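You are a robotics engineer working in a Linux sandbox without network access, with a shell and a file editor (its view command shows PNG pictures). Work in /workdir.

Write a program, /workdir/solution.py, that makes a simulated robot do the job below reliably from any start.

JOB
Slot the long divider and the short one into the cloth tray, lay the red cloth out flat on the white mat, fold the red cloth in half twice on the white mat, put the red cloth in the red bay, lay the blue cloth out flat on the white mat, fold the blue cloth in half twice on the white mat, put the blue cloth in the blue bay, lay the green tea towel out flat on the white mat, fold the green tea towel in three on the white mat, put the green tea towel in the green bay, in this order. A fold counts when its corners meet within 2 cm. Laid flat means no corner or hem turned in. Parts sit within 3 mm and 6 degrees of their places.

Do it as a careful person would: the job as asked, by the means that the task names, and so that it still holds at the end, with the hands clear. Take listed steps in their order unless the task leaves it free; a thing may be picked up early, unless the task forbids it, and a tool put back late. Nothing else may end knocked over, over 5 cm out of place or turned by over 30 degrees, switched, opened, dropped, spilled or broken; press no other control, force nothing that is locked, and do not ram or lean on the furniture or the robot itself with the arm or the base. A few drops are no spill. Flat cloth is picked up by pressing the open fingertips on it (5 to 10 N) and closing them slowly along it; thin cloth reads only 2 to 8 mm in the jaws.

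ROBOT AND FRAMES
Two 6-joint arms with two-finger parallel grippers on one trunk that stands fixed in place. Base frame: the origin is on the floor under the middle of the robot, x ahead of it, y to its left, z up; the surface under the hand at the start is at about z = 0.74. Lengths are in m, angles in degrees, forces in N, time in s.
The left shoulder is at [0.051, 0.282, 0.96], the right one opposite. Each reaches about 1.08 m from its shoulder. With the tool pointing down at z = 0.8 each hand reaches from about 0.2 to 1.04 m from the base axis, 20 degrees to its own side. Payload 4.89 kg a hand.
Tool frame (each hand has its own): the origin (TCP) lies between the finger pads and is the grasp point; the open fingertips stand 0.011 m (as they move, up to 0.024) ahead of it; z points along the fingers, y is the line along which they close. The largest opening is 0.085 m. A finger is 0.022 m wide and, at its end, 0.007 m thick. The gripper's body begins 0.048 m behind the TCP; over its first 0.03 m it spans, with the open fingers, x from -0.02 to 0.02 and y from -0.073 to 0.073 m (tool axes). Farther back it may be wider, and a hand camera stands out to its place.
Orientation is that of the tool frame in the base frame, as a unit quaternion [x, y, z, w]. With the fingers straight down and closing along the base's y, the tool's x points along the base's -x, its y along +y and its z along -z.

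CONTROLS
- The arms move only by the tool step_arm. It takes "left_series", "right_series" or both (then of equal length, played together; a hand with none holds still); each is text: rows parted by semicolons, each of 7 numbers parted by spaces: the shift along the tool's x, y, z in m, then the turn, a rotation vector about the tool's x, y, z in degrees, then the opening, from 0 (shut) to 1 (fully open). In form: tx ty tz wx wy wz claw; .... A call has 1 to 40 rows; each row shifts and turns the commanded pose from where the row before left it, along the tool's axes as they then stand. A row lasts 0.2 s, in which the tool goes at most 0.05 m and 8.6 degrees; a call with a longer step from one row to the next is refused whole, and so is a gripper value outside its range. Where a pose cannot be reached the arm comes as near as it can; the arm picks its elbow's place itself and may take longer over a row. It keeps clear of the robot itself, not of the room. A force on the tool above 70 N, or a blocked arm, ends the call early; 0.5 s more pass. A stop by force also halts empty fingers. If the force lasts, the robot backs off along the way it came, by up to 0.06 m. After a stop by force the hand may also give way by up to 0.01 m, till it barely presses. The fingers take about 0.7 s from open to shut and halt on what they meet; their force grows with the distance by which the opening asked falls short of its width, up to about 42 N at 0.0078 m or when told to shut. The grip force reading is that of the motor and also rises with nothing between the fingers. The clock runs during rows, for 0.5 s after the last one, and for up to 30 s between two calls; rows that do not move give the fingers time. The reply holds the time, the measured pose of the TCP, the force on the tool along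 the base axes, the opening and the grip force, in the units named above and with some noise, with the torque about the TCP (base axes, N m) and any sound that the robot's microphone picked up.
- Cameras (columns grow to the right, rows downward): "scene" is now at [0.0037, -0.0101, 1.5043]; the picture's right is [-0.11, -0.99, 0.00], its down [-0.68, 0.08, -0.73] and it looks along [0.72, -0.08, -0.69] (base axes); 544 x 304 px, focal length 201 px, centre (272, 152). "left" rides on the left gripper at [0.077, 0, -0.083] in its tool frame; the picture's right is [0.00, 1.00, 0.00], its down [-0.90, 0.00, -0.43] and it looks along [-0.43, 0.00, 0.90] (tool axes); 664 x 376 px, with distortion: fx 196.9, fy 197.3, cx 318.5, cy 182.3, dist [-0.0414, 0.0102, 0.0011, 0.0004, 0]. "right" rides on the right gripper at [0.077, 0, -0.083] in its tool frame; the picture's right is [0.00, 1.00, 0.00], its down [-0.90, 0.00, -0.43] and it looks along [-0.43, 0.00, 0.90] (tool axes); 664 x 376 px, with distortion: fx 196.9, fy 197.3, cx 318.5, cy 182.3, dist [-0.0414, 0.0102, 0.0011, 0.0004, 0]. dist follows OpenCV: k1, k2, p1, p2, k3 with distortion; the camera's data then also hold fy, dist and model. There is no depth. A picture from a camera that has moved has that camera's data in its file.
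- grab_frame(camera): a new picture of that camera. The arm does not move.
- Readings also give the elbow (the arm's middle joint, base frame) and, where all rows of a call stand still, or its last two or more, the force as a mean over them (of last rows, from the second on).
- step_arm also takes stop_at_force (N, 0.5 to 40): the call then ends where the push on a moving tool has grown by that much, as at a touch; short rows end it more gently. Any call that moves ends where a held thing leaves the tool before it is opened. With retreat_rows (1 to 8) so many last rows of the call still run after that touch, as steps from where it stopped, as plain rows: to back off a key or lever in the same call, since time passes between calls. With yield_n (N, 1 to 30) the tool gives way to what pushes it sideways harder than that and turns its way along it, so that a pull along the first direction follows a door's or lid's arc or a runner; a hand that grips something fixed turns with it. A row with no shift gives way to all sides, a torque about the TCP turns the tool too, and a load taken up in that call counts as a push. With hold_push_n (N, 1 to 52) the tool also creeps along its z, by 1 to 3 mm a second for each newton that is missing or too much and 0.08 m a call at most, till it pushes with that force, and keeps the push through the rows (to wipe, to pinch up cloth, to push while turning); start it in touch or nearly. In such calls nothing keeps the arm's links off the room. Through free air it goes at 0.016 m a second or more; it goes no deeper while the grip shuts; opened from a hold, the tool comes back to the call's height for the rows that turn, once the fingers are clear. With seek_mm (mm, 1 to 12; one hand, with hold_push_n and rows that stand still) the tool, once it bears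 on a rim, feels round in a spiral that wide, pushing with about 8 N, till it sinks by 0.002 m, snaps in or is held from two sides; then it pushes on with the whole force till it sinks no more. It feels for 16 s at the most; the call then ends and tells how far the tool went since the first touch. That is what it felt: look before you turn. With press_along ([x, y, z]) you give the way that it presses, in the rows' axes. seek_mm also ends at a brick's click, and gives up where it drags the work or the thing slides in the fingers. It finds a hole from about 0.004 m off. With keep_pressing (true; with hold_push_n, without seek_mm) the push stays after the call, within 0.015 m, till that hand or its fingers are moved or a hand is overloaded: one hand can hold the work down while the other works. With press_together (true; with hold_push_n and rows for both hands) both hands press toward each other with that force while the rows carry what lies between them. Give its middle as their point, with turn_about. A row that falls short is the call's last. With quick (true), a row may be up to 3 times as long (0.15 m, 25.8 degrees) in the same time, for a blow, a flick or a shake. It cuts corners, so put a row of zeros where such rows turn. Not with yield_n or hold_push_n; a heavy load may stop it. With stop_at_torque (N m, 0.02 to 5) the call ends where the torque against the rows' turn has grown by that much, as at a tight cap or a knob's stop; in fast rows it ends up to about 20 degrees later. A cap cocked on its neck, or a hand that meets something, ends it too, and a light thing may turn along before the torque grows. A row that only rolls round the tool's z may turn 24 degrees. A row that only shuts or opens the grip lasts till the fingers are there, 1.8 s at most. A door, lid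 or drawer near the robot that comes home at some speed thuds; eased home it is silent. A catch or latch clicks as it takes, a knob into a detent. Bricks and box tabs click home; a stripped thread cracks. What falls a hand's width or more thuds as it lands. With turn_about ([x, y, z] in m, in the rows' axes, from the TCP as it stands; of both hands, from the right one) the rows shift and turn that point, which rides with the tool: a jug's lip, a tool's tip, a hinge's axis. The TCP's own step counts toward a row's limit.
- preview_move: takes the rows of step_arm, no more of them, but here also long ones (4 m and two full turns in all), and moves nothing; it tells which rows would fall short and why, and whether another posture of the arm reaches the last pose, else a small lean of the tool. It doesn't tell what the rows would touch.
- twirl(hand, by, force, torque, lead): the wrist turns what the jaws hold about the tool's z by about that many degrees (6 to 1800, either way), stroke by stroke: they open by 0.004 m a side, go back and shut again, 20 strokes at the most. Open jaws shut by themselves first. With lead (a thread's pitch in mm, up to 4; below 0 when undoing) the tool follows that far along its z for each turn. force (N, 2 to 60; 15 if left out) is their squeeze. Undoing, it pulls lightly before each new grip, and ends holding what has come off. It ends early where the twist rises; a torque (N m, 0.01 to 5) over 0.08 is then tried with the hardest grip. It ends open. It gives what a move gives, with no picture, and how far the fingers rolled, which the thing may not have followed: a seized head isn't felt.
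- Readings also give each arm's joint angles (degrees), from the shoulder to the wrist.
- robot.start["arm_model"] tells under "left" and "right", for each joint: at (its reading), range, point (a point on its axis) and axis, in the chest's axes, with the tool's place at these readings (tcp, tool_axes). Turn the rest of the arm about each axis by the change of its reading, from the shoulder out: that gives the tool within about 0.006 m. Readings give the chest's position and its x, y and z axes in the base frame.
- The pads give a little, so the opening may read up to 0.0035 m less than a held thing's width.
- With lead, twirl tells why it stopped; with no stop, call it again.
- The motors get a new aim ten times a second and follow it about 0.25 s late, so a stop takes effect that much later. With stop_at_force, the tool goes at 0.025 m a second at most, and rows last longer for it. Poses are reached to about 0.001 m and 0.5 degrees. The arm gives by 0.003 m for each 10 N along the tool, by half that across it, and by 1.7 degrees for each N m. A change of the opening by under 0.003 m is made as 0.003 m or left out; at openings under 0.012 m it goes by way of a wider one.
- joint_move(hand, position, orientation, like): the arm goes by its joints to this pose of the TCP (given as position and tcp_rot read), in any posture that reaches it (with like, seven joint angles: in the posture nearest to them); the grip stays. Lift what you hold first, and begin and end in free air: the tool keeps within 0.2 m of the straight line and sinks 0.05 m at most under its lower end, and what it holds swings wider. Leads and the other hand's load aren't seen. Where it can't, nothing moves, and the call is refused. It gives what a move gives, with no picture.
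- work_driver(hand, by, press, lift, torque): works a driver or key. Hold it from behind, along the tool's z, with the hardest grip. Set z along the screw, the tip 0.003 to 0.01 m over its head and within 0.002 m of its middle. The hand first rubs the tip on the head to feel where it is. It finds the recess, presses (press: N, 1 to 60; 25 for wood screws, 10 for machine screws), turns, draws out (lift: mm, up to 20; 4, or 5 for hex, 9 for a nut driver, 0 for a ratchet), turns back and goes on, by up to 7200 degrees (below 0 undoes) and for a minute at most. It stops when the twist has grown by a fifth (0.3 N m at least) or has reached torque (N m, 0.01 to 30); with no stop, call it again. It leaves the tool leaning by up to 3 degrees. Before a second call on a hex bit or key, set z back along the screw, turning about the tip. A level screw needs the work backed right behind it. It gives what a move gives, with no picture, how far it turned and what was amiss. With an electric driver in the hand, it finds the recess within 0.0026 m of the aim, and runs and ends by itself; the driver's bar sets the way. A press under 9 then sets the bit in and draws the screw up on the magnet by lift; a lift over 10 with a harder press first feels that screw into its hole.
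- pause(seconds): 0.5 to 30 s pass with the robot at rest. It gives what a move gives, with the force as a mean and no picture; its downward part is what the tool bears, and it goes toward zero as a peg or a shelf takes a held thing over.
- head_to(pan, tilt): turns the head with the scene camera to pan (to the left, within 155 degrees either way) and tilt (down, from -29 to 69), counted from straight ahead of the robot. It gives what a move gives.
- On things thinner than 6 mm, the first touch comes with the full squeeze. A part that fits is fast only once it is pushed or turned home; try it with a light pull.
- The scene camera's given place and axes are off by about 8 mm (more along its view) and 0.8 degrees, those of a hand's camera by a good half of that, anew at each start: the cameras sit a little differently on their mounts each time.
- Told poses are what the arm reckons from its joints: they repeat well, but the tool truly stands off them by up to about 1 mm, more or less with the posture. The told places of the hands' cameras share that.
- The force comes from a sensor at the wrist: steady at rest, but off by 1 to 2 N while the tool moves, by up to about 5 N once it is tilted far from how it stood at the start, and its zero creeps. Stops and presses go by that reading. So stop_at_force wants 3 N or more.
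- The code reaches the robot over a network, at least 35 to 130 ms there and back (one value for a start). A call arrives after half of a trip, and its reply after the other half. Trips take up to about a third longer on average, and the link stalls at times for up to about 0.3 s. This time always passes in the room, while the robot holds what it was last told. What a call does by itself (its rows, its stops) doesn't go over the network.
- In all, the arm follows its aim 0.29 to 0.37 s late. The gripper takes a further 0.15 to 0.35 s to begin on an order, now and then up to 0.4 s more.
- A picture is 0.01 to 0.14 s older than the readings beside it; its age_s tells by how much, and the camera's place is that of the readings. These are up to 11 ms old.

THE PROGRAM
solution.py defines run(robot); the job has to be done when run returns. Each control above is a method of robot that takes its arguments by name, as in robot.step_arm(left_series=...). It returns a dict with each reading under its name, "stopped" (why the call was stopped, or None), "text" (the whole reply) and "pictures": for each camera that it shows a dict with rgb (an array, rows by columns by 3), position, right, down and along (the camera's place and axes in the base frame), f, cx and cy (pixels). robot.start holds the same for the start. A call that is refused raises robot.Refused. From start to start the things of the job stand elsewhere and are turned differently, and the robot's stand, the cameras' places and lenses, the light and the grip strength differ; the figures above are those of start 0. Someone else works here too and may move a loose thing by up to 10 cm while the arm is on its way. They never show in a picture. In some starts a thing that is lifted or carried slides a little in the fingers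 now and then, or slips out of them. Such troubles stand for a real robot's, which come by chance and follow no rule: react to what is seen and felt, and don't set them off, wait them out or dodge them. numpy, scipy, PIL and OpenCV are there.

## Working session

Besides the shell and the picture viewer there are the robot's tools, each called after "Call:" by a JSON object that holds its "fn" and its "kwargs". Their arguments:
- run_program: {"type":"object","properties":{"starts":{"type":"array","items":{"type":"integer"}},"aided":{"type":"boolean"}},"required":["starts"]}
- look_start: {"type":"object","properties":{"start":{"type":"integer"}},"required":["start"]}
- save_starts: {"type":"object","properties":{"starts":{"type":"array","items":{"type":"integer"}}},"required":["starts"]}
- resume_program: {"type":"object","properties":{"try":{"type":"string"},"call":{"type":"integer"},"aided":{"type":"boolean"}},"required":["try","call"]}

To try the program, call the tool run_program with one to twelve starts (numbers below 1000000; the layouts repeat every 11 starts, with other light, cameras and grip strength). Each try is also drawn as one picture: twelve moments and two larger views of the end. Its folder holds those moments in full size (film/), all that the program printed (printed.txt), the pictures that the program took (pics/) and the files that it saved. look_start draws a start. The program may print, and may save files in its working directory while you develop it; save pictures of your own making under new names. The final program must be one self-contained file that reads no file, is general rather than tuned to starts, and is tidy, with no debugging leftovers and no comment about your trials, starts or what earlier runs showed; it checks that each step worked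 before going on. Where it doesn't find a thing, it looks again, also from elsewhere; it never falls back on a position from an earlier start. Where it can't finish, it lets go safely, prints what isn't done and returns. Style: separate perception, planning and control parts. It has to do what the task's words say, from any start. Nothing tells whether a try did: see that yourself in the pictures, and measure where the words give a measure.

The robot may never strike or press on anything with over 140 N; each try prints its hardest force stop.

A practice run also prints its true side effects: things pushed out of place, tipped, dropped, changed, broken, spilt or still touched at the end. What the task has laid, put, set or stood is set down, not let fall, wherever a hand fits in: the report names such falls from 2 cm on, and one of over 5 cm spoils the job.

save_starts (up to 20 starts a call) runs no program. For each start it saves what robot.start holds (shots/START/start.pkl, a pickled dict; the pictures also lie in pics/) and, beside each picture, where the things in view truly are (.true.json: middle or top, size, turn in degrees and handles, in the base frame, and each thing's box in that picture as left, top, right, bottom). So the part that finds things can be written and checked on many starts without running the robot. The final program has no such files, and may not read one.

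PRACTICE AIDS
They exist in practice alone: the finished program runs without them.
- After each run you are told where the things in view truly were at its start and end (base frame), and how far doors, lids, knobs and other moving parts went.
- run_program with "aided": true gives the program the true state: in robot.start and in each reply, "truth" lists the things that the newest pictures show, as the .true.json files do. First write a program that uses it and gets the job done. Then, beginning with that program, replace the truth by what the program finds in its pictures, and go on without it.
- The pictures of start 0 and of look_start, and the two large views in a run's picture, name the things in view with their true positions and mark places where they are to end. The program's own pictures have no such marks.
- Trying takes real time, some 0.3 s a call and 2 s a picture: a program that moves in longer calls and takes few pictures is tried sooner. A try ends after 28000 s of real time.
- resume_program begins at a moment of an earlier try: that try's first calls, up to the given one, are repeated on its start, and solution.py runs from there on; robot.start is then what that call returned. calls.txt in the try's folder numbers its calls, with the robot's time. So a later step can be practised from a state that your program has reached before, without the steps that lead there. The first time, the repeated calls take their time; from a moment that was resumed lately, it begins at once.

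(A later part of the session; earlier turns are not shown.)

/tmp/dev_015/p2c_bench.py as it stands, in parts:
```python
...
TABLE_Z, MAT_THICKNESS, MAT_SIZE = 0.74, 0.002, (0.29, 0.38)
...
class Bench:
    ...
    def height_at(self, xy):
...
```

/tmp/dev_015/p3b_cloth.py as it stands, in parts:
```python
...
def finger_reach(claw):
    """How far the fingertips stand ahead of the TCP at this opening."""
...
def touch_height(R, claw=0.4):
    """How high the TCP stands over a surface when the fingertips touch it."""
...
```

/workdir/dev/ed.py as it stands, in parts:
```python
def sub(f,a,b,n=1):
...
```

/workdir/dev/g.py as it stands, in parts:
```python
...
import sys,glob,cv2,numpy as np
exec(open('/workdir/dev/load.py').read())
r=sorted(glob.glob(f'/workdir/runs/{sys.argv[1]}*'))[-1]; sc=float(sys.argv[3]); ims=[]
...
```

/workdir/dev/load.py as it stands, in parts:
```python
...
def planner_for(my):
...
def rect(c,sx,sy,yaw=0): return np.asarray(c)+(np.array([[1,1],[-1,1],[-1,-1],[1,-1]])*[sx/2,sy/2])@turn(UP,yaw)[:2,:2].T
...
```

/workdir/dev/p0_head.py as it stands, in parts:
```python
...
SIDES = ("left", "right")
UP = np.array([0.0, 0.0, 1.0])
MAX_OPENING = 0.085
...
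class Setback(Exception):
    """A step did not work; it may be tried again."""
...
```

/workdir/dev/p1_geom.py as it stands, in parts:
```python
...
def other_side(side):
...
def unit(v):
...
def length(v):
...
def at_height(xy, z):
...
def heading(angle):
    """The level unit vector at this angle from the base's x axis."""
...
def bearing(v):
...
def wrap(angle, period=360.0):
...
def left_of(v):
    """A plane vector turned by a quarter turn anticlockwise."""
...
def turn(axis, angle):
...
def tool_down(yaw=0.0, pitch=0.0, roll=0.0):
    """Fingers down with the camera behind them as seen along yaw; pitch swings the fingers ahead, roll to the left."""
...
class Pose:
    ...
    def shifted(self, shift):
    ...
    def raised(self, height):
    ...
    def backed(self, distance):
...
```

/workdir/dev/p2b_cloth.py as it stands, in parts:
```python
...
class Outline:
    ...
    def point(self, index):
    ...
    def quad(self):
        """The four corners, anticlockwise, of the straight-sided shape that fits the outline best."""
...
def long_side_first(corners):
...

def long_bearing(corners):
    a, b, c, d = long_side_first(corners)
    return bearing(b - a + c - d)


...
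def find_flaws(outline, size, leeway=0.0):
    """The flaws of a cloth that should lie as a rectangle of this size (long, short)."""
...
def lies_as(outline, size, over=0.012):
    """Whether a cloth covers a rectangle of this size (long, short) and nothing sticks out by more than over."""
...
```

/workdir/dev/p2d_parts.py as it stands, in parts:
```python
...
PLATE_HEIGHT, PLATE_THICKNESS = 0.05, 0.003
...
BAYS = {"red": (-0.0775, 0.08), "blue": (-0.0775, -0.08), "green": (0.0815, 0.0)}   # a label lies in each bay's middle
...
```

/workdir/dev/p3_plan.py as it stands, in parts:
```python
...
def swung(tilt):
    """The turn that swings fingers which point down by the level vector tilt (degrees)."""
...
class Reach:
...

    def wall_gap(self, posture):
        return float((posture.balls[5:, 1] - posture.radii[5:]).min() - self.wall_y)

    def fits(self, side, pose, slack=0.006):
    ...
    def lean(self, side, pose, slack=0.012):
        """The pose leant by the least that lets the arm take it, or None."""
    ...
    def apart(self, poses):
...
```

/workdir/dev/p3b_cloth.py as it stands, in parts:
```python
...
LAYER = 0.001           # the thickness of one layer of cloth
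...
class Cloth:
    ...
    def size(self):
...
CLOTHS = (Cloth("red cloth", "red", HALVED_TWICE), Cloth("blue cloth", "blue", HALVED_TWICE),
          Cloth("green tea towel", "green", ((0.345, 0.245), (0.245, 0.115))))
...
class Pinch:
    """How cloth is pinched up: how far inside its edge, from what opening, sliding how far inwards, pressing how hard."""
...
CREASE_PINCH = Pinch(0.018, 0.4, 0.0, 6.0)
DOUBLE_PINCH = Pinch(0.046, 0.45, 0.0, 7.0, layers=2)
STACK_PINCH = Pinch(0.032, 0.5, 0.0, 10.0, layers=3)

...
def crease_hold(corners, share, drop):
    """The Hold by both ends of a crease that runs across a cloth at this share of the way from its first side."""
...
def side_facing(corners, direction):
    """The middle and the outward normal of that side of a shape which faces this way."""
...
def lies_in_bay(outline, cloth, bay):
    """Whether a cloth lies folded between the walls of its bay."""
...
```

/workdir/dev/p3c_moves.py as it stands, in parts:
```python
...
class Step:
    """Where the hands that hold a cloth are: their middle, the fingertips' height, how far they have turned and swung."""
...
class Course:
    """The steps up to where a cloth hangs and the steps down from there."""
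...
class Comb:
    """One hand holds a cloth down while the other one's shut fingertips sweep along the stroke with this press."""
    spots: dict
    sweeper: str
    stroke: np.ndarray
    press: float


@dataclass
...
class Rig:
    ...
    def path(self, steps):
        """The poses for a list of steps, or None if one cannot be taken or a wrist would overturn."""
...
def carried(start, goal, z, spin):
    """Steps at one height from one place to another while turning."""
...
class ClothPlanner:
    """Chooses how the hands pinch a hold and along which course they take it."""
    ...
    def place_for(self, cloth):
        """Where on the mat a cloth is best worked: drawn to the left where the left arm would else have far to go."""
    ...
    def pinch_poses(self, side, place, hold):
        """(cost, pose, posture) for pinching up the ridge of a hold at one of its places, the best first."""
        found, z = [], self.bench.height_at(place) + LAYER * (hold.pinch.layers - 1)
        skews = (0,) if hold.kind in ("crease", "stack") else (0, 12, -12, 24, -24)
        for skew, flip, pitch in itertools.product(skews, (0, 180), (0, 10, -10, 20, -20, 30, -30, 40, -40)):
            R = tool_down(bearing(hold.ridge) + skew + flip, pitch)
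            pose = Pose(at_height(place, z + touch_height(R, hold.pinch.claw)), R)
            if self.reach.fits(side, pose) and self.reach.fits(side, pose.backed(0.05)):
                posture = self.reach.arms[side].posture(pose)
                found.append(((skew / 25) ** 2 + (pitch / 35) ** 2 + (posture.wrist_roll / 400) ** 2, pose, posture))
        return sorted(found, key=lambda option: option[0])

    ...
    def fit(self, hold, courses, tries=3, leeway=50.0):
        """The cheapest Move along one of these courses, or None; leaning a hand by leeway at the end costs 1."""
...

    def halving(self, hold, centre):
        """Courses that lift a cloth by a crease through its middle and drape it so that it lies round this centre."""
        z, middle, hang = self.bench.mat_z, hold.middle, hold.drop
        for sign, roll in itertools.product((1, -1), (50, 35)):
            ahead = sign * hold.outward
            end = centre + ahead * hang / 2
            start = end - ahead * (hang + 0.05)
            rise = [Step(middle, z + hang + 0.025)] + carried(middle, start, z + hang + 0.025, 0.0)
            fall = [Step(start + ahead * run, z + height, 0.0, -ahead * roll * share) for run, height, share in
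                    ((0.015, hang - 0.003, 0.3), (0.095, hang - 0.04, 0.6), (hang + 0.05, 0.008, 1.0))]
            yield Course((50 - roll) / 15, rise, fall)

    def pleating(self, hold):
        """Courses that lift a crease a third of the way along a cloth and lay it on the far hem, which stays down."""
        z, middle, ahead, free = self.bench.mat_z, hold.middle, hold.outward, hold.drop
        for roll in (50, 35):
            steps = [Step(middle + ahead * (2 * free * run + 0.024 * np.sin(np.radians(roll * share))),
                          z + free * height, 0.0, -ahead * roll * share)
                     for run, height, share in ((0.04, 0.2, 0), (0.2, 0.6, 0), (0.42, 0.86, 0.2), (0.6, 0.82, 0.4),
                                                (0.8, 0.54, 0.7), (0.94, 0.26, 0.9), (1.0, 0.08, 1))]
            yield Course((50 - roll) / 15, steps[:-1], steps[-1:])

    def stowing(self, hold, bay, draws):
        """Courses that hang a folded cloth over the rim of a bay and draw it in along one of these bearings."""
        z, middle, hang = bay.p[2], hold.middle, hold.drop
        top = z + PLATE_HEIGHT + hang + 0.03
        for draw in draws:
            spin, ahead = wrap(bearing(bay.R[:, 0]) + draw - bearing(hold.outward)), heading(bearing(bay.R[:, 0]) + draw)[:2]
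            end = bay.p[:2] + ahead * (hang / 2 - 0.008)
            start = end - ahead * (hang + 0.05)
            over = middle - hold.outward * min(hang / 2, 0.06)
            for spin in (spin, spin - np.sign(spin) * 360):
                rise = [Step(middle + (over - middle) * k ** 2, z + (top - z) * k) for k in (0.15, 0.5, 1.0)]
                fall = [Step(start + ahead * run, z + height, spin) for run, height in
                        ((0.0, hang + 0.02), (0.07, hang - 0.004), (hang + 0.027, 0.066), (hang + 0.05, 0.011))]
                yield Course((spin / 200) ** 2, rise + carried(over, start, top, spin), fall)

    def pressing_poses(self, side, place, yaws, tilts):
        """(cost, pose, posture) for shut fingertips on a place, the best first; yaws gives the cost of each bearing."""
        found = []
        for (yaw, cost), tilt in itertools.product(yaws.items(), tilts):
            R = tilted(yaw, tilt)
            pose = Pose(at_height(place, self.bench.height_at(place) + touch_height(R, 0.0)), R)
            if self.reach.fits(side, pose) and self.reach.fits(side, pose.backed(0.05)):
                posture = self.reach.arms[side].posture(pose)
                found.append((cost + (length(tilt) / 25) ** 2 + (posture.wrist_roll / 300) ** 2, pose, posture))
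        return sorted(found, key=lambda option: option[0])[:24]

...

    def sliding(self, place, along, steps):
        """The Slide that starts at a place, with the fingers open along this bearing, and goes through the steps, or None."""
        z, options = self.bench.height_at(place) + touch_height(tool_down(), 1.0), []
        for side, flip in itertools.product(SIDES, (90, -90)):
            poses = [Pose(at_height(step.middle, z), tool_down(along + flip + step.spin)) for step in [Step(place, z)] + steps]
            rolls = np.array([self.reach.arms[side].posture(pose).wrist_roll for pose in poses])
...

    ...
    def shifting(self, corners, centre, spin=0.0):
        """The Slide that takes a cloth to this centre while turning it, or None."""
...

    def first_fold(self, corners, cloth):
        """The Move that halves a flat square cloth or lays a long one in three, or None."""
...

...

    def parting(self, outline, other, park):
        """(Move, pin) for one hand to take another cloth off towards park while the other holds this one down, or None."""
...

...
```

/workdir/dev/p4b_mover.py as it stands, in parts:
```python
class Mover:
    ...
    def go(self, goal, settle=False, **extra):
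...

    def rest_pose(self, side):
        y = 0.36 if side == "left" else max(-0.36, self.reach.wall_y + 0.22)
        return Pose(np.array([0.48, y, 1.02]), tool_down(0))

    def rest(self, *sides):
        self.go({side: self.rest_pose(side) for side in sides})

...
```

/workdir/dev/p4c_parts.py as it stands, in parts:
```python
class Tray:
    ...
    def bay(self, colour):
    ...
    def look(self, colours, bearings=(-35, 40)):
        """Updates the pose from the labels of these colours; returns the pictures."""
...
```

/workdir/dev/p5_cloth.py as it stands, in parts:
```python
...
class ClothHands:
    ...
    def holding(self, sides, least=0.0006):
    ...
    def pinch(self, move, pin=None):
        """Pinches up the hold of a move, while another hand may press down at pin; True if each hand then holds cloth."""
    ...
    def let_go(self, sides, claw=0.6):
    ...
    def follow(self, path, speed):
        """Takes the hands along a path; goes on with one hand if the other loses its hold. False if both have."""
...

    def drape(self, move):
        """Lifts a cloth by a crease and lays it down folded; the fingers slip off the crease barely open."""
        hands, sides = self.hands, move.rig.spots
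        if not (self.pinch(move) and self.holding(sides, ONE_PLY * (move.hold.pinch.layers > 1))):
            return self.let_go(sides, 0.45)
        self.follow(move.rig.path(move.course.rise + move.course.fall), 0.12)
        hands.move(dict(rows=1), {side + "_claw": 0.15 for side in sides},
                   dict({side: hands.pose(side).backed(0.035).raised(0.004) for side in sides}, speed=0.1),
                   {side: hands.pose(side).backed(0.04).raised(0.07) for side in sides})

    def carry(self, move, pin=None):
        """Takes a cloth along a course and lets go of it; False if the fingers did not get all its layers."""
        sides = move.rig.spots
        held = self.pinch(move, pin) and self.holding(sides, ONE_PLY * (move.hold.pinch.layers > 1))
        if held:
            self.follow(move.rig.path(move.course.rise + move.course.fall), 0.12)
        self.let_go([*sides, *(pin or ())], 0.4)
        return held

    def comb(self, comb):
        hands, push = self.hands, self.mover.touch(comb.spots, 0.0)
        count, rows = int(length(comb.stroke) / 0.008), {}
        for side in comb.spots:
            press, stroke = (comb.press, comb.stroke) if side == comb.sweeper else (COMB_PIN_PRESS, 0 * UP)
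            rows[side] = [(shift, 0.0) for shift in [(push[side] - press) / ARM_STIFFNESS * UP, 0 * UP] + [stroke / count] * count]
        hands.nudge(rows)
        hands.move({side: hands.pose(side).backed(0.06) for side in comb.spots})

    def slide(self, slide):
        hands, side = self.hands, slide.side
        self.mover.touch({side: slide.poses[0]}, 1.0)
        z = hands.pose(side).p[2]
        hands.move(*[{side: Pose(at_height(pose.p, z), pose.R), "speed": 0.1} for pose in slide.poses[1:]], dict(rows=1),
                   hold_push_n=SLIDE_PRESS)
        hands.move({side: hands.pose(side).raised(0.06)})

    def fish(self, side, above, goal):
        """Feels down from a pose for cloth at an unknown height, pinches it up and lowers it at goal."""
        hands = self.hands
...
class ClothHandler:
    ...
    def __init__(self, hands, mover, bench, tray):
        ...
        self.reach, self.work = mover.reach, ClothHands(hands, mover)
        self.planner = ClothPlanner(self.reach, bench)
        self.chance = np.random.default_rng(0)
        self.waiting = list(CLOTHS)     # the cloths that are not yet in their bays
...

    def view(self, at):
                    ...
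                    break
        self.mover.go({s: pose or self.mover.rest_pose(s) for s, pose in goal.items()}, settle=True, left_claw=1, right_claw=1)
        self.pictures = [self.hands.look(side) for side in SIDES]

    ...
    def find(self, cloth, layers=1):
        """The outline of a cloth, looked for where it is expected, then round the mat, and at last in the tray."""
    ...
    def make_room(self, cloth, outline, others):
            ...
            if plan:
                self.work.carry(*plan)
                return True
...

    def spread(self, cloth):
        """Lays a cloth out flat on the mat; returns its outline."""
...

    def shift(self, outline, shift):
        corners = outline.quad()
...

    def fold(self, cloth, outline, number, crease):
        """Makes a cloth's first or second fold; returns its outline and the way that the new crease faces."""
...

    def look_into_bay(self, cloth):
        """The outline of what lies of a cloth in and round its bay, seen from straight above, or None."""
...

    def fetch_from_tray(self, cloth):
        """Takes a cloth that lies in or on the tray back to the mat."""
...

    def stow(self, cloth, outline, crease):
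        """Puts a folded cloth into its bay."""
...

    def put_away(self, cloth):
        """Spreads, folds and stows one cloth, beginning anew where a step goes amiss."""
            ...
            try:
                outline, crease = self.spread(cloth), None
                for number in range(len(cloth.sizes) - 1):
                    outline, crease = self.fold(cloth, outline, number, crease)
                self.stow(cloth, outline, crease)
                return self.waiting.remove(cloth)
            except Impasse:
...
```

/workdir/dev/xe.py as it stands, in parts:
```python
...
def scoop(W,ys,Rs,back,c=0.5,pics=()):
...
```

View /workdir/v/a.png

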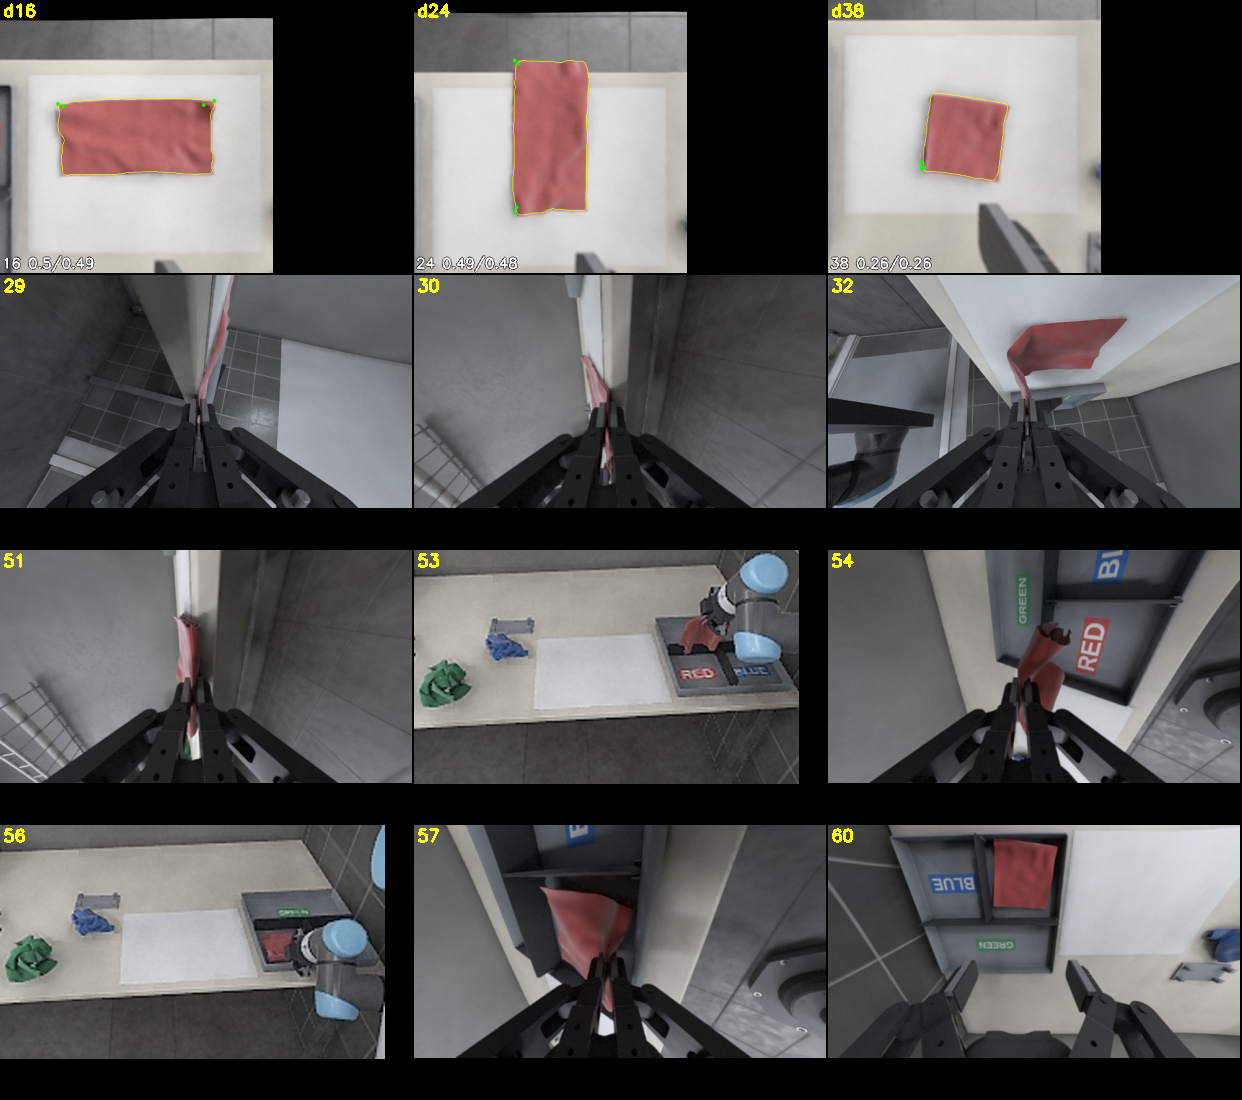

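```bash
cd /workdir; grep -a -E '^\[5[5-8]\]' runs/036_start7/log.txt | cut -c1-150; sed -n 1,40p dev/p2c_bench.py; grep -n "TRAY_HALF =\|BAYS =\|PLATE_HEIGHT\b.*=" dev/p*.py | head; mkdir -p bak; tar czf bak/dev_036.tgz dev
```

```text
[55] step_arm  8s t=495.9 r:[ 0.631 -0.368  0.783] o=0.004 F=[-0.4, -1.5, -0.5]  
[56] grab_frame scene 1s t=495.9  
[57] grab_frame right 1s t=495.9  
[58] step_arm  6s t=498.4 r:[ 0.609 -0.367  0.895] o=0.0141 F=[-0.5, -1.5, -0.9]  

# --- Bench ---------------------------------------------------------------------------

TABLE_Z, MAT_THICKNESS, MAT_SIZE = 0.74, 0.002, (0.29, 0.38)
WALL_FROM_MAT = 0.56        # the side wall stands this far to the right of the mat's middle


@dataclass
class Bench:
    """Where the fixed things of the job lie."""
    mat: np.ndarray
    yaw: float
    mat_size: np.ndarray
    mat_z: float
    edge_x: float

    def local(self, xy):
        """Places as ahead of and to the left of the mat's middle."""
        return (np.asarray(xy, float)[..., :2] - self.mat) @ turn(UP, self.yaw)[:2, :2]

    def on_mat(self, xy, margin=0.0):
        return (abs(self.local(xy)) < self.mat_size / 2 + margin).all(axis=-1)

    def height_at(self, xy):
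        return self.mat_z - (0.0 if self.on_mat(xy, 0.02) else MAT_THICKNESS)

    def corners(self):
        """The mat's corners, anticlockwise."""
        return self.mat + (self.mat_size / 2 * [[1, 1], [-1, 1], [-1, -1], [1, -1]]) @ turn(UP, self.yaw)[:2, :2].T


def whiteness(picture):
    """From 0 to 1, how far a pixel is the mat's white rather than the table's buff or anything dark."""
    r, _, b = np.moveaxis(cv2.GaussianBlur(picture.rgb, (0, 0), 1.5), -1, 0)
    bright, coolness = np.clip((np.minimum(r, b) - 110) / 40, 0, 1), b / (r + 1)
    buff = np.percentile(coolness[bright > 0.5], 20)
    return np.clip((coolness / buff - 1.03) / 0.06, 0, 1) * bright


def find_mat(pictures):
dev/p2d_parts.py:5:PLATE_HEIGHT, PLATE_THICKNESS = 0.05, 0.003
dev/p2d_parts.py:7:TRAY_HALF = 0.16            # from the tray's middle to its walls
dev/p2d_parts.py:9:BAYS = {"red": (-0.0775, 0.08), "blue": (-0.0775, -0.08), "green": (0.0815, 0.0)}   # a label lies in each bay's middle
dev/p2d_parts.py:234:    covered = (abs(pose.inverse() @ places)[:, ::2] < [divider.length / 2 + 0.006, PLATE_HEIGHT / 2 + 0.006]).all(axis=1)
```

```bash
cd /workdir; cat > dev/p3c_rim.py <<'E'


# --- Folded cloth, taken by its faces at the table's edge ----------------------------

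JUT = 0.025                             # how far folded cloth is slid out over the table's edge
SCOOP_CLAW, SLIP_CLAW = 0.5, 0.17


def near_side_first(corners):
    """The corners in the order near left, near right, far right, far left."""
    return np.roll(corners, -int(np.argmin((corners + np.roll(corners, -1, axis=0))[:, 0])), axis=0)


@dataclass
class Clasp:
    """How a hand takes cloth by its faces: the fingers swung left by splay in its plane, the camera to one side."""
    side: str
    splay: float
    camera: float

    def attitude(self, yaw, pitch):
        """For cloth that runs from the fingers along yaw and down by pitch."""
        return turn(UP, yaw) @ swung((90 - pitch, 0)) @ turn([1, 0, 0], self.splay) @ tool_down(self.camera)

    def pose(self, tip, yaw, pitch, claw=0.0):
        """The pose in which the tip of the lower finger is at this place."""
        R = self.attitude(yaw, pitch)
        return Pose(tip - finger_reach(claw) * R[:, 2] + np.sign(R[2, 1]) * claw * MAX_OPENING / 2 * R[:, 1], R)


@dataclass
class EdgeMove:
    """The hands' poses that bring the lower fingers under a jutting end, scoop it up, lay it down and slip off it."""
    approach: list
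    scoop: list
    course: list
    slip: list

    @classmethod
    def of(cls, tracks):
        poses = [dict(zip(tracks, both)) for both in zip(*tracks.values())]
        return cls(poses[:4], poses[4:7], poses[7:-2], poses[-2:])


class EdgePlanner:
    """Plans the second fold and the way into a bay for cloth whose near end juts out over the table's edge."""

    ARC = ((0.04, 0.25, 0.1), (0.2, 0.6, 0.35), (0.42, 0.84, 0.6), (0.6, 0.8, 0.75), (0.8, 0.54, 0.9), (0.94, 0.22, 0.98))

    def __init__(self, reach, bench):
        self.reach, self.bench = reach, bench

    def can_take(self, side, poses):
        """Whether the arm can take all these poses with nothing but its fingers near the table."""
        for pose in poses:
            posture = self.reach.arms[side].posture(pose)
            x, _, z = posture.balls[5:-1].T
            room = np.hypot(np.maximum(self.bench.edge_x - x, 0), np.maximum(z - TABLE_Z, 0)) - posture.radii[5:-1]
            if room.min() < 0.002 or not self.reach.fits(side, pose):
                return False
        return True

    def scooping(self, clasp, end, yaw):
        """(pitch, place of the shut fingertips, poses) for scooping up the end at this place, or None.

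        The lower finger rises close to the table and draws back a little, for it would push a hem over if it went ahead.
        """
        for pitch in range(10, 45, 5):
            x = self.bench.edge_x - 0.002 - 0.011 * abs(clasp.attitude(yaw, pitch)[0, 0])
            poses = [clasp.pose(np.array([x - back, end[1], TABLE_Z + up]), yaw, pitch + steeper, claw)
                     for back, up, steeper, claw in ((0.03, 0.09, 25, SCOOP_CLAW), (0.045, 0.02, 0, SCOOP_CLAW),
                                                     (0.04, -0.028, 0, SCOOP_CLAW), (0.0, -0.028, 0, SCOOP_CLAW),
                                                     (0.003, -0.008, 0, SCOOP_CLAW), (0.003, 0.001, 0, SCOOP_CLAW),
                                                     (0.003, 0.003, 0, 0.0))]
            if self.can_take(clasp.side, poses):
                return pitch, np.array([x - 0.003, end[1]]), poses
        return None

    def arcs(self, side, near, far):
        """(cost, poses) for one hand to lay a place of the near end on a place of the far end."""
        yaw, ahead, z = bearing(far - near), unit(far - near), self.bench.mat_z
        for splay in range(-45, 46, 15):
            clasp = Clasp(side, splay, 90 if side == "right" else -90)
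            if scoop := self.scooping(clasp, near, yaw):
                low, start, poses = scoop
                end = far - (start - near)

                def landed(place, pitch):
                    R = clasp.attitude(yaw, pitch)
                    return clasp.pose(at_height(place, z + 0.007 + 0.011 * abs(R[2, 0]) + 0.014 * abs(R[2, 1])), yaw, pitch)

                def steepest(place, most):
                    return next((p for p in range(most, 80, -5) if self.can_take(side, [landed(place, p)])), None)

                high = steepest(end, 125)
                last = high and steepest(far + 0.015 * ahead, high)
                if last:
                    poses += [clasp.pose(at_height(start + run * (end - start), z + 0.008 + rise * 0.46 * length(end - start)),
                                         yaw, low + share * (high - low)) for run, rise, share in self.ARC]
                    off = landed(far + 0.015 * ahead, last)
                    poses += [landed(end, high), off, self.reach.lean(side, off.raised(0.06)) or off]
                    if self.can_take(side, poses[7:]):
                        yield ((low - 10) / 20) ** 2 + ((125 - high) / 25) ** 2 + (splay / 45) ** 2, poses

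    def folding_over(self, corners):
        """The EdgeMove with which both hands lay the near end of a strip on its far end, or None."""
        near_left, near_right, far_right, far_left = near_side_first(corners)
        near, far = 0.018 * unit(near_right - near_left), 0.018 * unit(far_right - far_left)
        options = itertools.product(self.arcs("left", near_left + near, far_left + far),
                                    self.arcs("right", near_right - near, far_right - far))
        for (_, left), (_, right) in sorted(options, key=lambda both: both[0][0] + both[1][0]):
            if all(self.reach.apart(dict(zip(SIDES, both))) > 0.022 for both in zip(left, right)):
                return EdgeMove.of({"left": left, "right": right})
        return None

    def laying_in(self, clasp, end, yaw, pitch, hang, drag):
        """The poses that let cloth which hangs from the fingers touch down and draw it out flat up to this end."""
        way = [(hang + drag - 0.008, hang + PLATE_HEIGHT + 0.02), (hang + drag - 0.008, hang + 0.004)]
        way += [(hang * (share - 0.35 * min(share, 1 - share)) + drag * share ** 2, hang * share) for share in (0.7, 0.35)]
        poses = [clasp.pose(end + run * heading(yaw) + height * UP, yaw, pitch) for run, height in way + [(0.0, 0.018)]]
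        poses += [poses[-1].backed(0.03), poses[-1].backed(0.04).raised(0.06)]
        return [self.reach.lean(clasp.side, pose, 0.006) or pose for pose in poses[:2]] + poses[2:]

    def into_bay(self, corners, aside, bay, draws):
        """The EdgeMove that takes a cloth, held this far left of its middle, to a bay, or None.

        draws gives, for each bearing in which it may come to run from the fingers, how far it is dragged there.
        """
        near_left, near_right, far_right, far_left = near_side_first(corners)
        middle, run = (near_left + near_right) / 2, (far_left + far_right - near_left - near_right) / 2
        near, yaw, options = middle + aside * left_of(unit(run)), bearing(run), []
        for splay, camera in itertools.product(range(-45, 46, 15), (-90, 90)):
            clasp = Clasp("right", splay, camera)
            if scoop := self.scooping(clasp, near, yaw):
                options += [(((scoop[0] - 10) / 25) ** 2 + (splay / 45) ** 2 + ((pitch - 60) / 25) ** 2 + rank, clasp, scoop, draw, pitch)
                            for pitch in (60, 70, 80, 90) for rank, draw in enumerate(draws)]
        for _, clasp, (low, start, poses), draw, pitch in sorted(options, key=lambda option: option[0]):
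            hang = length(run) - length(start - near)
            lying = bay @ Pose(np.zeros(3), turn(UP, draw))
            fall = self.laying_in(clasp, lying @ [length(run) / 2 - hang + 0.008, aside, 0], bearing(lying.R[:, 0]), pitch, hang, draws[draw])
            rise = [clasp.pose(at_height(start + ahead * run, TABLE_Z + up), yaw, tilt) for ahead, up, tilt in
                    ((0.08, 0.35 * hang, low + 15), (0.3, 0.9 * hang, 60), (0.45, hang + PLATE_HEIGHT + 0.025, 65))]
            if self.can_take("right", rise + fall):
                idle = {"left": rest_pose("left", self.reach)}
                way = self.reach.way(dict(idle, right=rise[-1]), {"right": fall[0]}, 0.02)
                if way:
                    return EdgeMove.of({"right": poses + rise + [point["right"] for point in way] + fall[1:]})
        return None
E
python3 - <<'E'
exec(open('/workdir/dev/ed.py').read())
import re
def cut(f,a,b,new=''):
    s=open(f).read(); i=s.index(a); j=s.index(b,i); open(f,'w').write(s[:i]+new+s[j:])
sub('dev/p3c_rim.py','rest_pose("left", self.reach)','self.reach.rest_pose("left")')
cut('dev/p4b_mover.py','    def rest_pose(','    def rest(')
sub('dev/p4b_mover.py','self.rest_pose(side)','self.reach.rest_pose(side)')
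sub('dev/p3_plan.py','    def wall_gap(','''    def rest_pose(self, side):
        return Pose(np.array([0.48, 0.36 if side == "left" else max(-0.36, self.wall_y + 0.22), 1.02]), tool_down(0))

    def wall_gap(''')
f='dev/p3c_moves.py'
cut(f,'    def halving(','    def pleating(','''    def halving(self, hold):
        """Courses that lift a cloth by a crease through its middle and draw it up, doubled, over the table's edge."""
        z, middle, hang, ahead = self.bench.mat_z, hold.middle, hold.drop, hold.outward
        end = np.array([self.bench.mat[0], middle[1]])
        run = (end[0] - self.bench.edge_x + 0.03) / ahead[0]
        rise = [Step(middle, z + hang + 0.025)] + carried(middle, end - run * ahead, z + hang + 0.025, 0.0)
        for roll in (50, 35):
            fall = [Step(end - rest * ahead, z + height, 0.0, -ahead * roll * share) for rest, height, share in
                    ((run, hang - 0.035, 0.1), (run - 0.06, hang - 0.045, 0.5), (0.05, 0.03, 0.9), (0.0, 0.008, 1.0))]
            yield Course((50 - roll) / 15, rise, fall)

''')
sub(f,"(2 * free * run + 0.024 *","((2 * free + 0.016) * run + 0.024 *")
cut(f,'    def stowing(','    def pressing_poses(')
cut(f,'    def first_fold(','    def parting(','''    def presenting(self, corners, facing, layers):
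        """The Slide that brings the side of a folded cloth which faces this way out over the table's edge, or None."""
        middle, (edge, outward) = corners.mean(axis=0), side_facing(corners, facing)
        goal = np.array([self.bench.edge_x - JUT + length(edge - middle), middle[1]])
        least, slides = wrap(self.bench.yaw + 180 - bearing(outward)), []
        if layers == 2 and abs(least) > 45:
            goal[1] += np.clip(-0.05 - middle[1], -0.04, 0.055)
        for spin in [least] + [least - 360 * np.sign(least)] * int(abs(least) > 135):
            turned = np.array([max(goal[0] + 0.035, middle[0] - 0.03), middle[1]])
            steps = carried(middle, turned, 0.0, spin - np.clip(spin, -25, 25)) if abs(spin) > 25 else []
            slides.append(self.sliding(middle, long_bearing(corners), steps + [Step(goal, 0.0, spin)], layers))
        return next(filter(None, slides), None)

    def first_fold(self, corners, cloth):
        """The Move that halves a flat square cloth or lays a long one in three, or None."""
        if cloth.square:
            hold = crease_hold(near_side_first(corners), 1 / 2, cloth.size[0] / 2 - 0.016)
            return self.fit(hold, list(self.halving(hold)), tries=8)
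        holds = [crease_hold(np.roll(long_side_first(corners), -k, axis=0), 1 / 3, cloth.size[0] / 3 - 0.016) for k in (1, 3)]
        moves = [self.fit(hold, list(self.pleating(hold)), tries=12) for hold in holds]
        return min(filter(None, moves), key=lambda move: move.cost, default=None)

''')
sub(f,"def sliding(self, place, along, steps):","def sliding(self, place, along, steps, layers=1):")
sub(f,"z, options = self.bench.height_at(place) + touch_height(tool_down(), 1.0), []","z, options = self.bench.height_at(place) + LAYER * (layers - 1) + touch_height(tool_down(), 1.0), []")
sub(f,'''        found, z = [], self.bench.height_at(place) + LAYER * (hold.pinch.layers - 1)
        skews = (0,) if hold.kind in ("crease", "stack") else''','''        found, z = [], self.bench.height_at(place)
        skews = (0,) if hold.kind == "crease" else''')
f='dev/p3b_cloth.py'
sub(f,"    press: float\n    layers: int = 1\n","    press: float\n")
sub(f,"DOUBLE_PINCH = Pinch(0.046, 0.45, 0.0, 7.0, layers=2)\n","")
sub(f,"10.0, layers=3)","10.0)")
s=open('dev/p3c_rim.py').read(); i=s.index('def near_side_first'); j=s.index('@dataclass\nclass Clasp'); fn=s[i:j]; open('dev/p3c_rim.py','w').write(s[:i]+s[j:])
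sub('dev/p2b_cloth.py','def long_bearing(',fn+'def long_bearing(')
f='dev/p5_cloth.py'
sub(f,"self.mover.rest_pose(s)","self.reach.rest_pose(s)")
cut(f,'    def drape(','    def comb(','''    def drape(self, move):
        """Lifts a cloth by a crease and lays it down folded; the fingers slip off the crease barely open."""
        hands, sides, reach = self.hands, move.rig.spots, self.mover.reach
        if not self.pinch(move):
            return self.let_go(sides, 0.45)
        self.follow(move.rig.path(move.course.rise + move.course.fall), 0.12)
        hands.move(dict(rows=1), {side + "_claw": 0.15 for side in sides})
        off, away = ({side: reach.lean(side, hands.pose(side).backed(0.035).raised(up), 0.006) or hands.pose(side).raised(up)
                      for side in sides} for up in (0.004, 0.07))
        hands.move(dict(off, speed=0.1), away)

    def part(self, move, pin):
        """Takes a cloth along a course while the other hand presses down at pin."""
        if self.pinch(move, pin):
            self.follow(move.rig.path(move.course.rise + move.course.fall), 0.12)
        self.let_go([*move.rig.spots, *pin], 0.4)

    def scoop_and_lay(self, move):
        """Scoops up an end that juts out over the table's edge and lays it down elsewhere; False if it was not caught."""
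        hands, sides = self.hands, list(move.approach[0])

        def claws(claw):
            return {side + "_claw": claw for side in sides}

        if len(sides) == 1:
            self.mover.rest(other_side(*sides))
        self.mover.go(move.approach[0], **claws(SCOOP_CLAW))
        hands.move(*move.approach[1:-1], dict(move.approach[-1], speed=0.1), dict(rows=1))
        if all(length(hands.pose(side).p - pose.p) < 0.004 for side, pose in move.approach[-1].items()):
            hands.move(*[dict(poses, speed=0.05) for poses in move.scoop[:-1]], dict(move.scoop[-1], **claws(0.0), rows=6), dict(rows=3))
            if self.holding(sides):
                self.follow(move.course, 0.1)
                hands.move(dict(rows=1), claws(SLIP_CLAW), dict(rows=1), dict(move.slip[0], speed=0.07), move.slip[1])
                return True
        hands.move(claws(SLIP_CLAW), {side: hands.pose(side).shifted([-0.04, 0, 0]) for side in sides}, move.approach[0])
        return False

''')
sub(f,"self.work.carry(*plan)","self.work.part(*plan)")
sub(f,"        self.planner = ClothPlanner(self.reach, bench)\n","        self.planner, self.edge = ClothPlanner(self.reach, bench), EdgePlanner(self.reach, bench)\n")
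cut(f,'    def shift(self, outline','    def look_into_bay(','''    def fold_first(self, cloth, outline):
        """Halves a square cloth, or lays a long one in three; returns its outline."""
        for _ in range(4):
            corners = outline.quad()
            if move := self.planner.first_fold(corners, cloth):
                self.work.drape(move)
            elif slide := self.planner.shifting(corners, outline.centre + 0.03 * unit([0.5, 0.0] - outline.centre)):
                self.work.slide(slide)
            outline = self.find(cloth, 2)
            if lies_as(outline, cloth.sizes[1]):
                return outline
            if not lies_as(outline, cloth.size) or find_flaws(outline, cloth.size, 0.005):
                break
        raise Setback(f"the first fold of the {cloth.name} went amiss")

    def present(self, cloth, outline, size, facing):
        """Slides a folded cloth till the side that faces this way juts out over the table's edge; returns its corners."""
        layers = round(np.prod(cloth.size) / np.prod(size))
        for _ in range(4):
            corners = outline.quad()
            edge, outward = side_facing(corners, facing)
            if abs(wrap(bearing(outward) - 180)) < 5 and -0.009 < self.bench.edge_x - edge[0] - JUT < 0.015:
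                return corners
            slide = self.planner.presenting(corners, facing, layers)
            if slide is None:
                break
            self.work.slide(slide)
            self.expected, facing = slide.poses[-1].p[:2], heading(180)[:2]
            outline = self.find(cloth, layers)
            if not lies_as(outline, size):
                break
        raise Setback(f"the {cloth.name} could not be brought to the table's edge")

    def fold_again(self, cloth, outline):
        """Halves a cloth again whose first crease is on its far side; its corners come to lie far right. Returns its outline."""
        facing = heading(90)[:2]
        for _ in range(3):
            move = self.edge.folding_over(self.present(cloth, outline, cloth.sizes[1], facing))
            if move is None:
                break
            self.work.scoop_and_lay(move)
            outline, facing = self.find(cloth, 4), heading(180)[:2]
            if lies_as(outline, cloth.sizes[2]):
                return outline
            if not lies_as(outline, cloth.sizes[1]):
                break
        raise Setback(f"the second fold of the {cloth.name} went amiss")

''')
cut(f,'    def stow(','    def put_away(','''    def stow(self, cloth, outline):
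        """Puts a folded cloth into its bay; a square is held near its corners, so that these stay together."""
        facing, aside, draws = (heading(0), 0.025, {0: 0.008, -90: 0.008}) if cloth.square else (heading(180), 0.0, {90: 0.065, -90: 0.022})
        for _ in range(3):
            corners = self.present(cloth, outline, cloth.sizes[-1], facing[:2])
            self.mover.rest("left")
            self.tray.look([c.colour for c in self.waiting])
            move = self.edge.into_bay(corners, aside, self.tray.bay(cloth.colour), draws)
            if move is None:
                raise Setback(f"the {cloth.colour} bay is out of reach")
            if self.work.scoop_and_lay(move):
                stowed = self.look_into_bay(cloth)
                if stowed and lies_in_bay(stowed, cloth, self.tray.bay(cloth.colour)):
                    return
                self.fetch_from_tray(cloth)
                break
            outline, facing = self.find(cloth, 4), heading(180)
            if not lies_as(outline, cloth.sizes[-1]):
                break
        raise Setback(f"the {cloth.name} did not come to lie folded in its bay")

''')
sub(f,'''                outline, crease = self.spread(cloth), None
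                for number in range(len(cloth.sizes) - 1):
                    outline, crease = self.fold(cloth, outline, number, crease)
                self.stow(cloth, outline, crease)
''','''                outline = self.fold_first(cloth, self.spread(cloth))
                self.stow(cloth, self.fold_again(cloth, outline) if cloth.square else outline)
''')
E
grep -n "rest_pose" dev/p*.py
cat > /tmp/t13.py <<'E'
exec(open('/workdir/dev/load.py').read())
import time
def desc(m):
    if not m: return 'NONE'
    return ' '.join(f"{s[0]}:z{np.round(m.scoop[-1][s].R[:,2],1)}→{np.round(m.course[-1][s].R[:,2],1)}" for s in m.scoop[0]).replace('  ',' ').replace('[ ','[')
for my in (-0.03,-0.08,-0.18,-0.28,-0.38):
    P=planner_for(my); E=EdgePlanner(P.reach,P.bench); C=CLOTHS[0]; c=P.place_for(C); t=time.time(); print('my',my)
    print('  f1',[(m:=P.first_fold(rect(c+d,.245,.245,a),C)) and round(m.cost,1) for d,a in (([0,0],0),([.015,-.015],8),([.015,-.015],-8))],
      'towel',[(m:=P.first_fold(rect(P.place_for(CLOTHS[2])+d,.245,.345,a),CLOTHS[2])) and (round(m.cost,1),round(m.hold.outward[1])) for d,a in (([0,0],0),([.015,-.015],8),([.015,-.015],-8))])
    s=P.presenting(rect([0.68,c[1]],.1225,.245),heading(90)[:2],2); g=s.poses[-1].p[:2]; print('  turn',s.side,g,s.spin)
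    for a in (0,5,-5): print('  f2',desc(E.folding_over(rect(g,.245,.1225,a))))
    s=P.presenting(rect(g+[.06,0],.1225,.1225),heading(0)[:2],4); g=s.poses[-1].p[:2]; print('  turn',s.side,g,s.spin)
    T=Pose(np.array([0.77,my-0.37,0.744]),np.eye(3))
    for col in ('red','blue'): print('  ',col,desc(E.into_bay(rect(g,.1225,.1225),0.025,T@Pose(at_height(BAYS[col],0),np.eye(3)),{0:0.008,-90:0.008})))
    for dy in (0.115,-0.115):
        s=P.presenting(rect([0.74,my+dy],.245,.115),heading(180)[:2],3); g=s.poses[-1].p[:2]
        print('   green',dy,desc(E.into_bay(rect(g,.245,.115),0,T@Pose(at_height(BAYS['green'],0),np.eye(3)),{90:0.065,-90:0.022})))
    print('  ',round(time.time()-t,1),'s')
E
python3 /tmp/t13.py
```

```text
dev/p3_plan.py:33:    def rest_pose(self, side):
dev/p3c_rim.py:139:                idle = {"left": self.reach.rest_pose("left")}
dev/p4b_mover.py:20:        self.go({side: self.reach.rest_pose(side) for side in sides})
dev/p5_cloth.py:171:        self.mover.go({s: pose or self.reach.rest_pose(s) for s, pose in goal.items()}, settle=True, left_claw=1, right_claw=1)
my -0.03
  f1 [0.1, 0.1, 0.2] towel [(0.2, -1), (0.5, -1), (0.1, -1)]
  turn right [ 0.669 -0.05 ] 90.0
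  f2 l:z[1. -0.3 -0.2]→[-0.4 -0.3 -0.9] r:z[0.9 0.3 -0.3]→[-0.6 0.3 -0.8]
  f2 l:z[1. -0.2 -0.2]→[-0.5 -0.3 -0.8] r:z[0.8 0.3 -0.4]→[-0.5 0.2 -0.8]
  f2 l:z[0.8 -0.6 -0.3]→[-0.5 -0.5 -0.8] r:z[1. -0.1 -0.2]→[-0.5 0. -0.9]
  turn right [ 0.608 -0.05 ] -180.0
   red r:z[1.  0. -0.2]→[0.5 0. -0.9]
   blue r:z[1. -0.3 -0.2]→[0.5 -0.3 -0.8]
   green 0.115 r:z[1.  0. -0.2]→[0. -0.5 -0.9]
   green -0.115 r:z[0.9 0. -0.3]→[0. -0.5 -0.9]
   4.6 s
my -0.08
  f1 [0.2, 0.1, 0.3] towel [(0.4, -1), (0.4, 1), (0.2, -1)]
  turn right [ 0.669 -0.05 ] 90.0
  f2 l:z[1. -0.3 -0.2]→[-0.4 -0.3 -0.9] r:z[0.9 0.3 -0.3]→[-0.6 0.3 -0.8]
  f2 l:z[1. -0.2 -0.2]→[-0.5 -0.3 -0.8] r:z[0.8 0.3 -0.4]→[-0.5 0.2 -0.8]
  f2 l:z[0.8 -0.6 -0.3]→[-0.5 -0.5 -0.8] r:z[1. -0.1 -0.2]→[-0.5 0. -0.9]
  turn right [ 0.608 -0.05 ] -180.0
   red r:z[1.  0. -0.2]→[0.5 0. -0.9]
   blue r:z[1. -0.3 -0.2]→[0.5 -0.3 -0.8]
   green 0.115 r:z[1.  0. -0.2]→[0. -0.5 -0.9]
   green -0.115 r:z[0.9 -0.3 -0.3]→[-0.3 -0.5 -0.8]
   4.6 s
my -0.18
  f1 [0.3, 0.2, 0.4] towel [(0.3, 1), (0.2, 1), (0.5, 1)]
  turn right [ 0.669 -0.095] 90.0
  f2 l:z[1. -0.3 -0.2]→[-0.3 -0.3 -0.9] r:z[0.9 0.3 -0.4]→[-0.6 0.3 -0.8]
  f2 l:z[1. -0.2 -0.2]→[-0.4 -0.3 -0.9] r:z[0.9 0.1 -0.3]→[-0.4 -0. -0.9]
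  f2 l:z[0.8 -0.6 -0.2]→[-0.4 -0.5 -0.8] r:z[0.9 0.2 -0.4]→[-0.5 0.3 -0.8]
  turn right [ 0.608 -0.095] -180.0
   red r:z[1.  0. -0.2]→[0.5 0. -0.9]
   blue r:z[1. -0.3 -0.2]→[0.5 -0.3 -0.8]
   green 0.115 r:z[1.  0. -0.2]→[0. -0.5 -0.9]
   green -0.115 r:z[0.9 -0.3 -0.4]→[-0.3 -0.5 -0.8]
   3.9 s
my -0.28
  f1 [0.4, 0.3, 0.6] towel [(0.1, 1), None, (0.2, 1)]
  turn right [ 0.669 -0.166] 90.0
  f2 l:z[0.9 -0.5 -0.2]→[-0.4 -0.5 -0.8] r:z[0.9 0. -0.4]→[-0.6 0. -0.8]
  f2 l:z[0.9 -0.4 -0.2]→[-0.4 -0.5 -0.8] r:z[0.9 -0.2 -0.3]→[-0.5 -0.3 -0.8]
  f2 l:z[0.8 -0.6 -0.2]→[-0.3 -0.5 -0.8] r:z[0.9 -0.1 -0.3]→[-0.6 0. -0.8]
  turn right [ 0.608 -0.166] -180.0
   red r:z[1. -0.3 -0.2]→[0.5 -0.3 -0.8]
   blue r:z[1. -0.3 -0.2]→[0.5 -0.3 -0.8]
   green 0.115 r:z[1. -0.3 -0.2]→[-0.3 -0.5 -0.8]
   green -0.115 r:z[0.6 0.7 -0.4]→[0.7 -0.4 -0.6]
   4.1 s
my -0.38
  f1 [0.7, 0.5, 1.1] towel [None, None, None]
  turn right [ 0.669 -0.266] 90.0
  f2 l:z[0.7 -0.7 -0.1]→[-0.3 -0.7 -0.6] r:z[0.8 -0.3 -0.5]→[-0.6 -0.3 -0.8]
  f2 l:z[0.9 -0.4 -0.2]→[-0.3 -0.5 -0.8] r:z[0.9 -0.2 -0.5]→[-0.5 -0.3 -0.8]
  f2 l:z[0.8 -0.6 -0.2]→[-0.1 -0.5 -0.9] r:z[0.8 -0.3 -0.4]→[-0.6 -0.2 -0.8]
  turn right [ 0.608 -0.265] -180.0
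   red r:z[0.9 -0.3 -0.3]→[0.5 -0.3 -0.8]
   blue r:z[0.9 -0.3 -0.3]→[0.5 -0.3 -0.8]
   green 0.115 r:z[0.9 -0.3 -0.4]→[-0.3 -0.5 -0.8]
   green -0.115 r:z[0.7 0.5 -0.5]→[0.5 -0.4 -0.8]
   2.7 s
```

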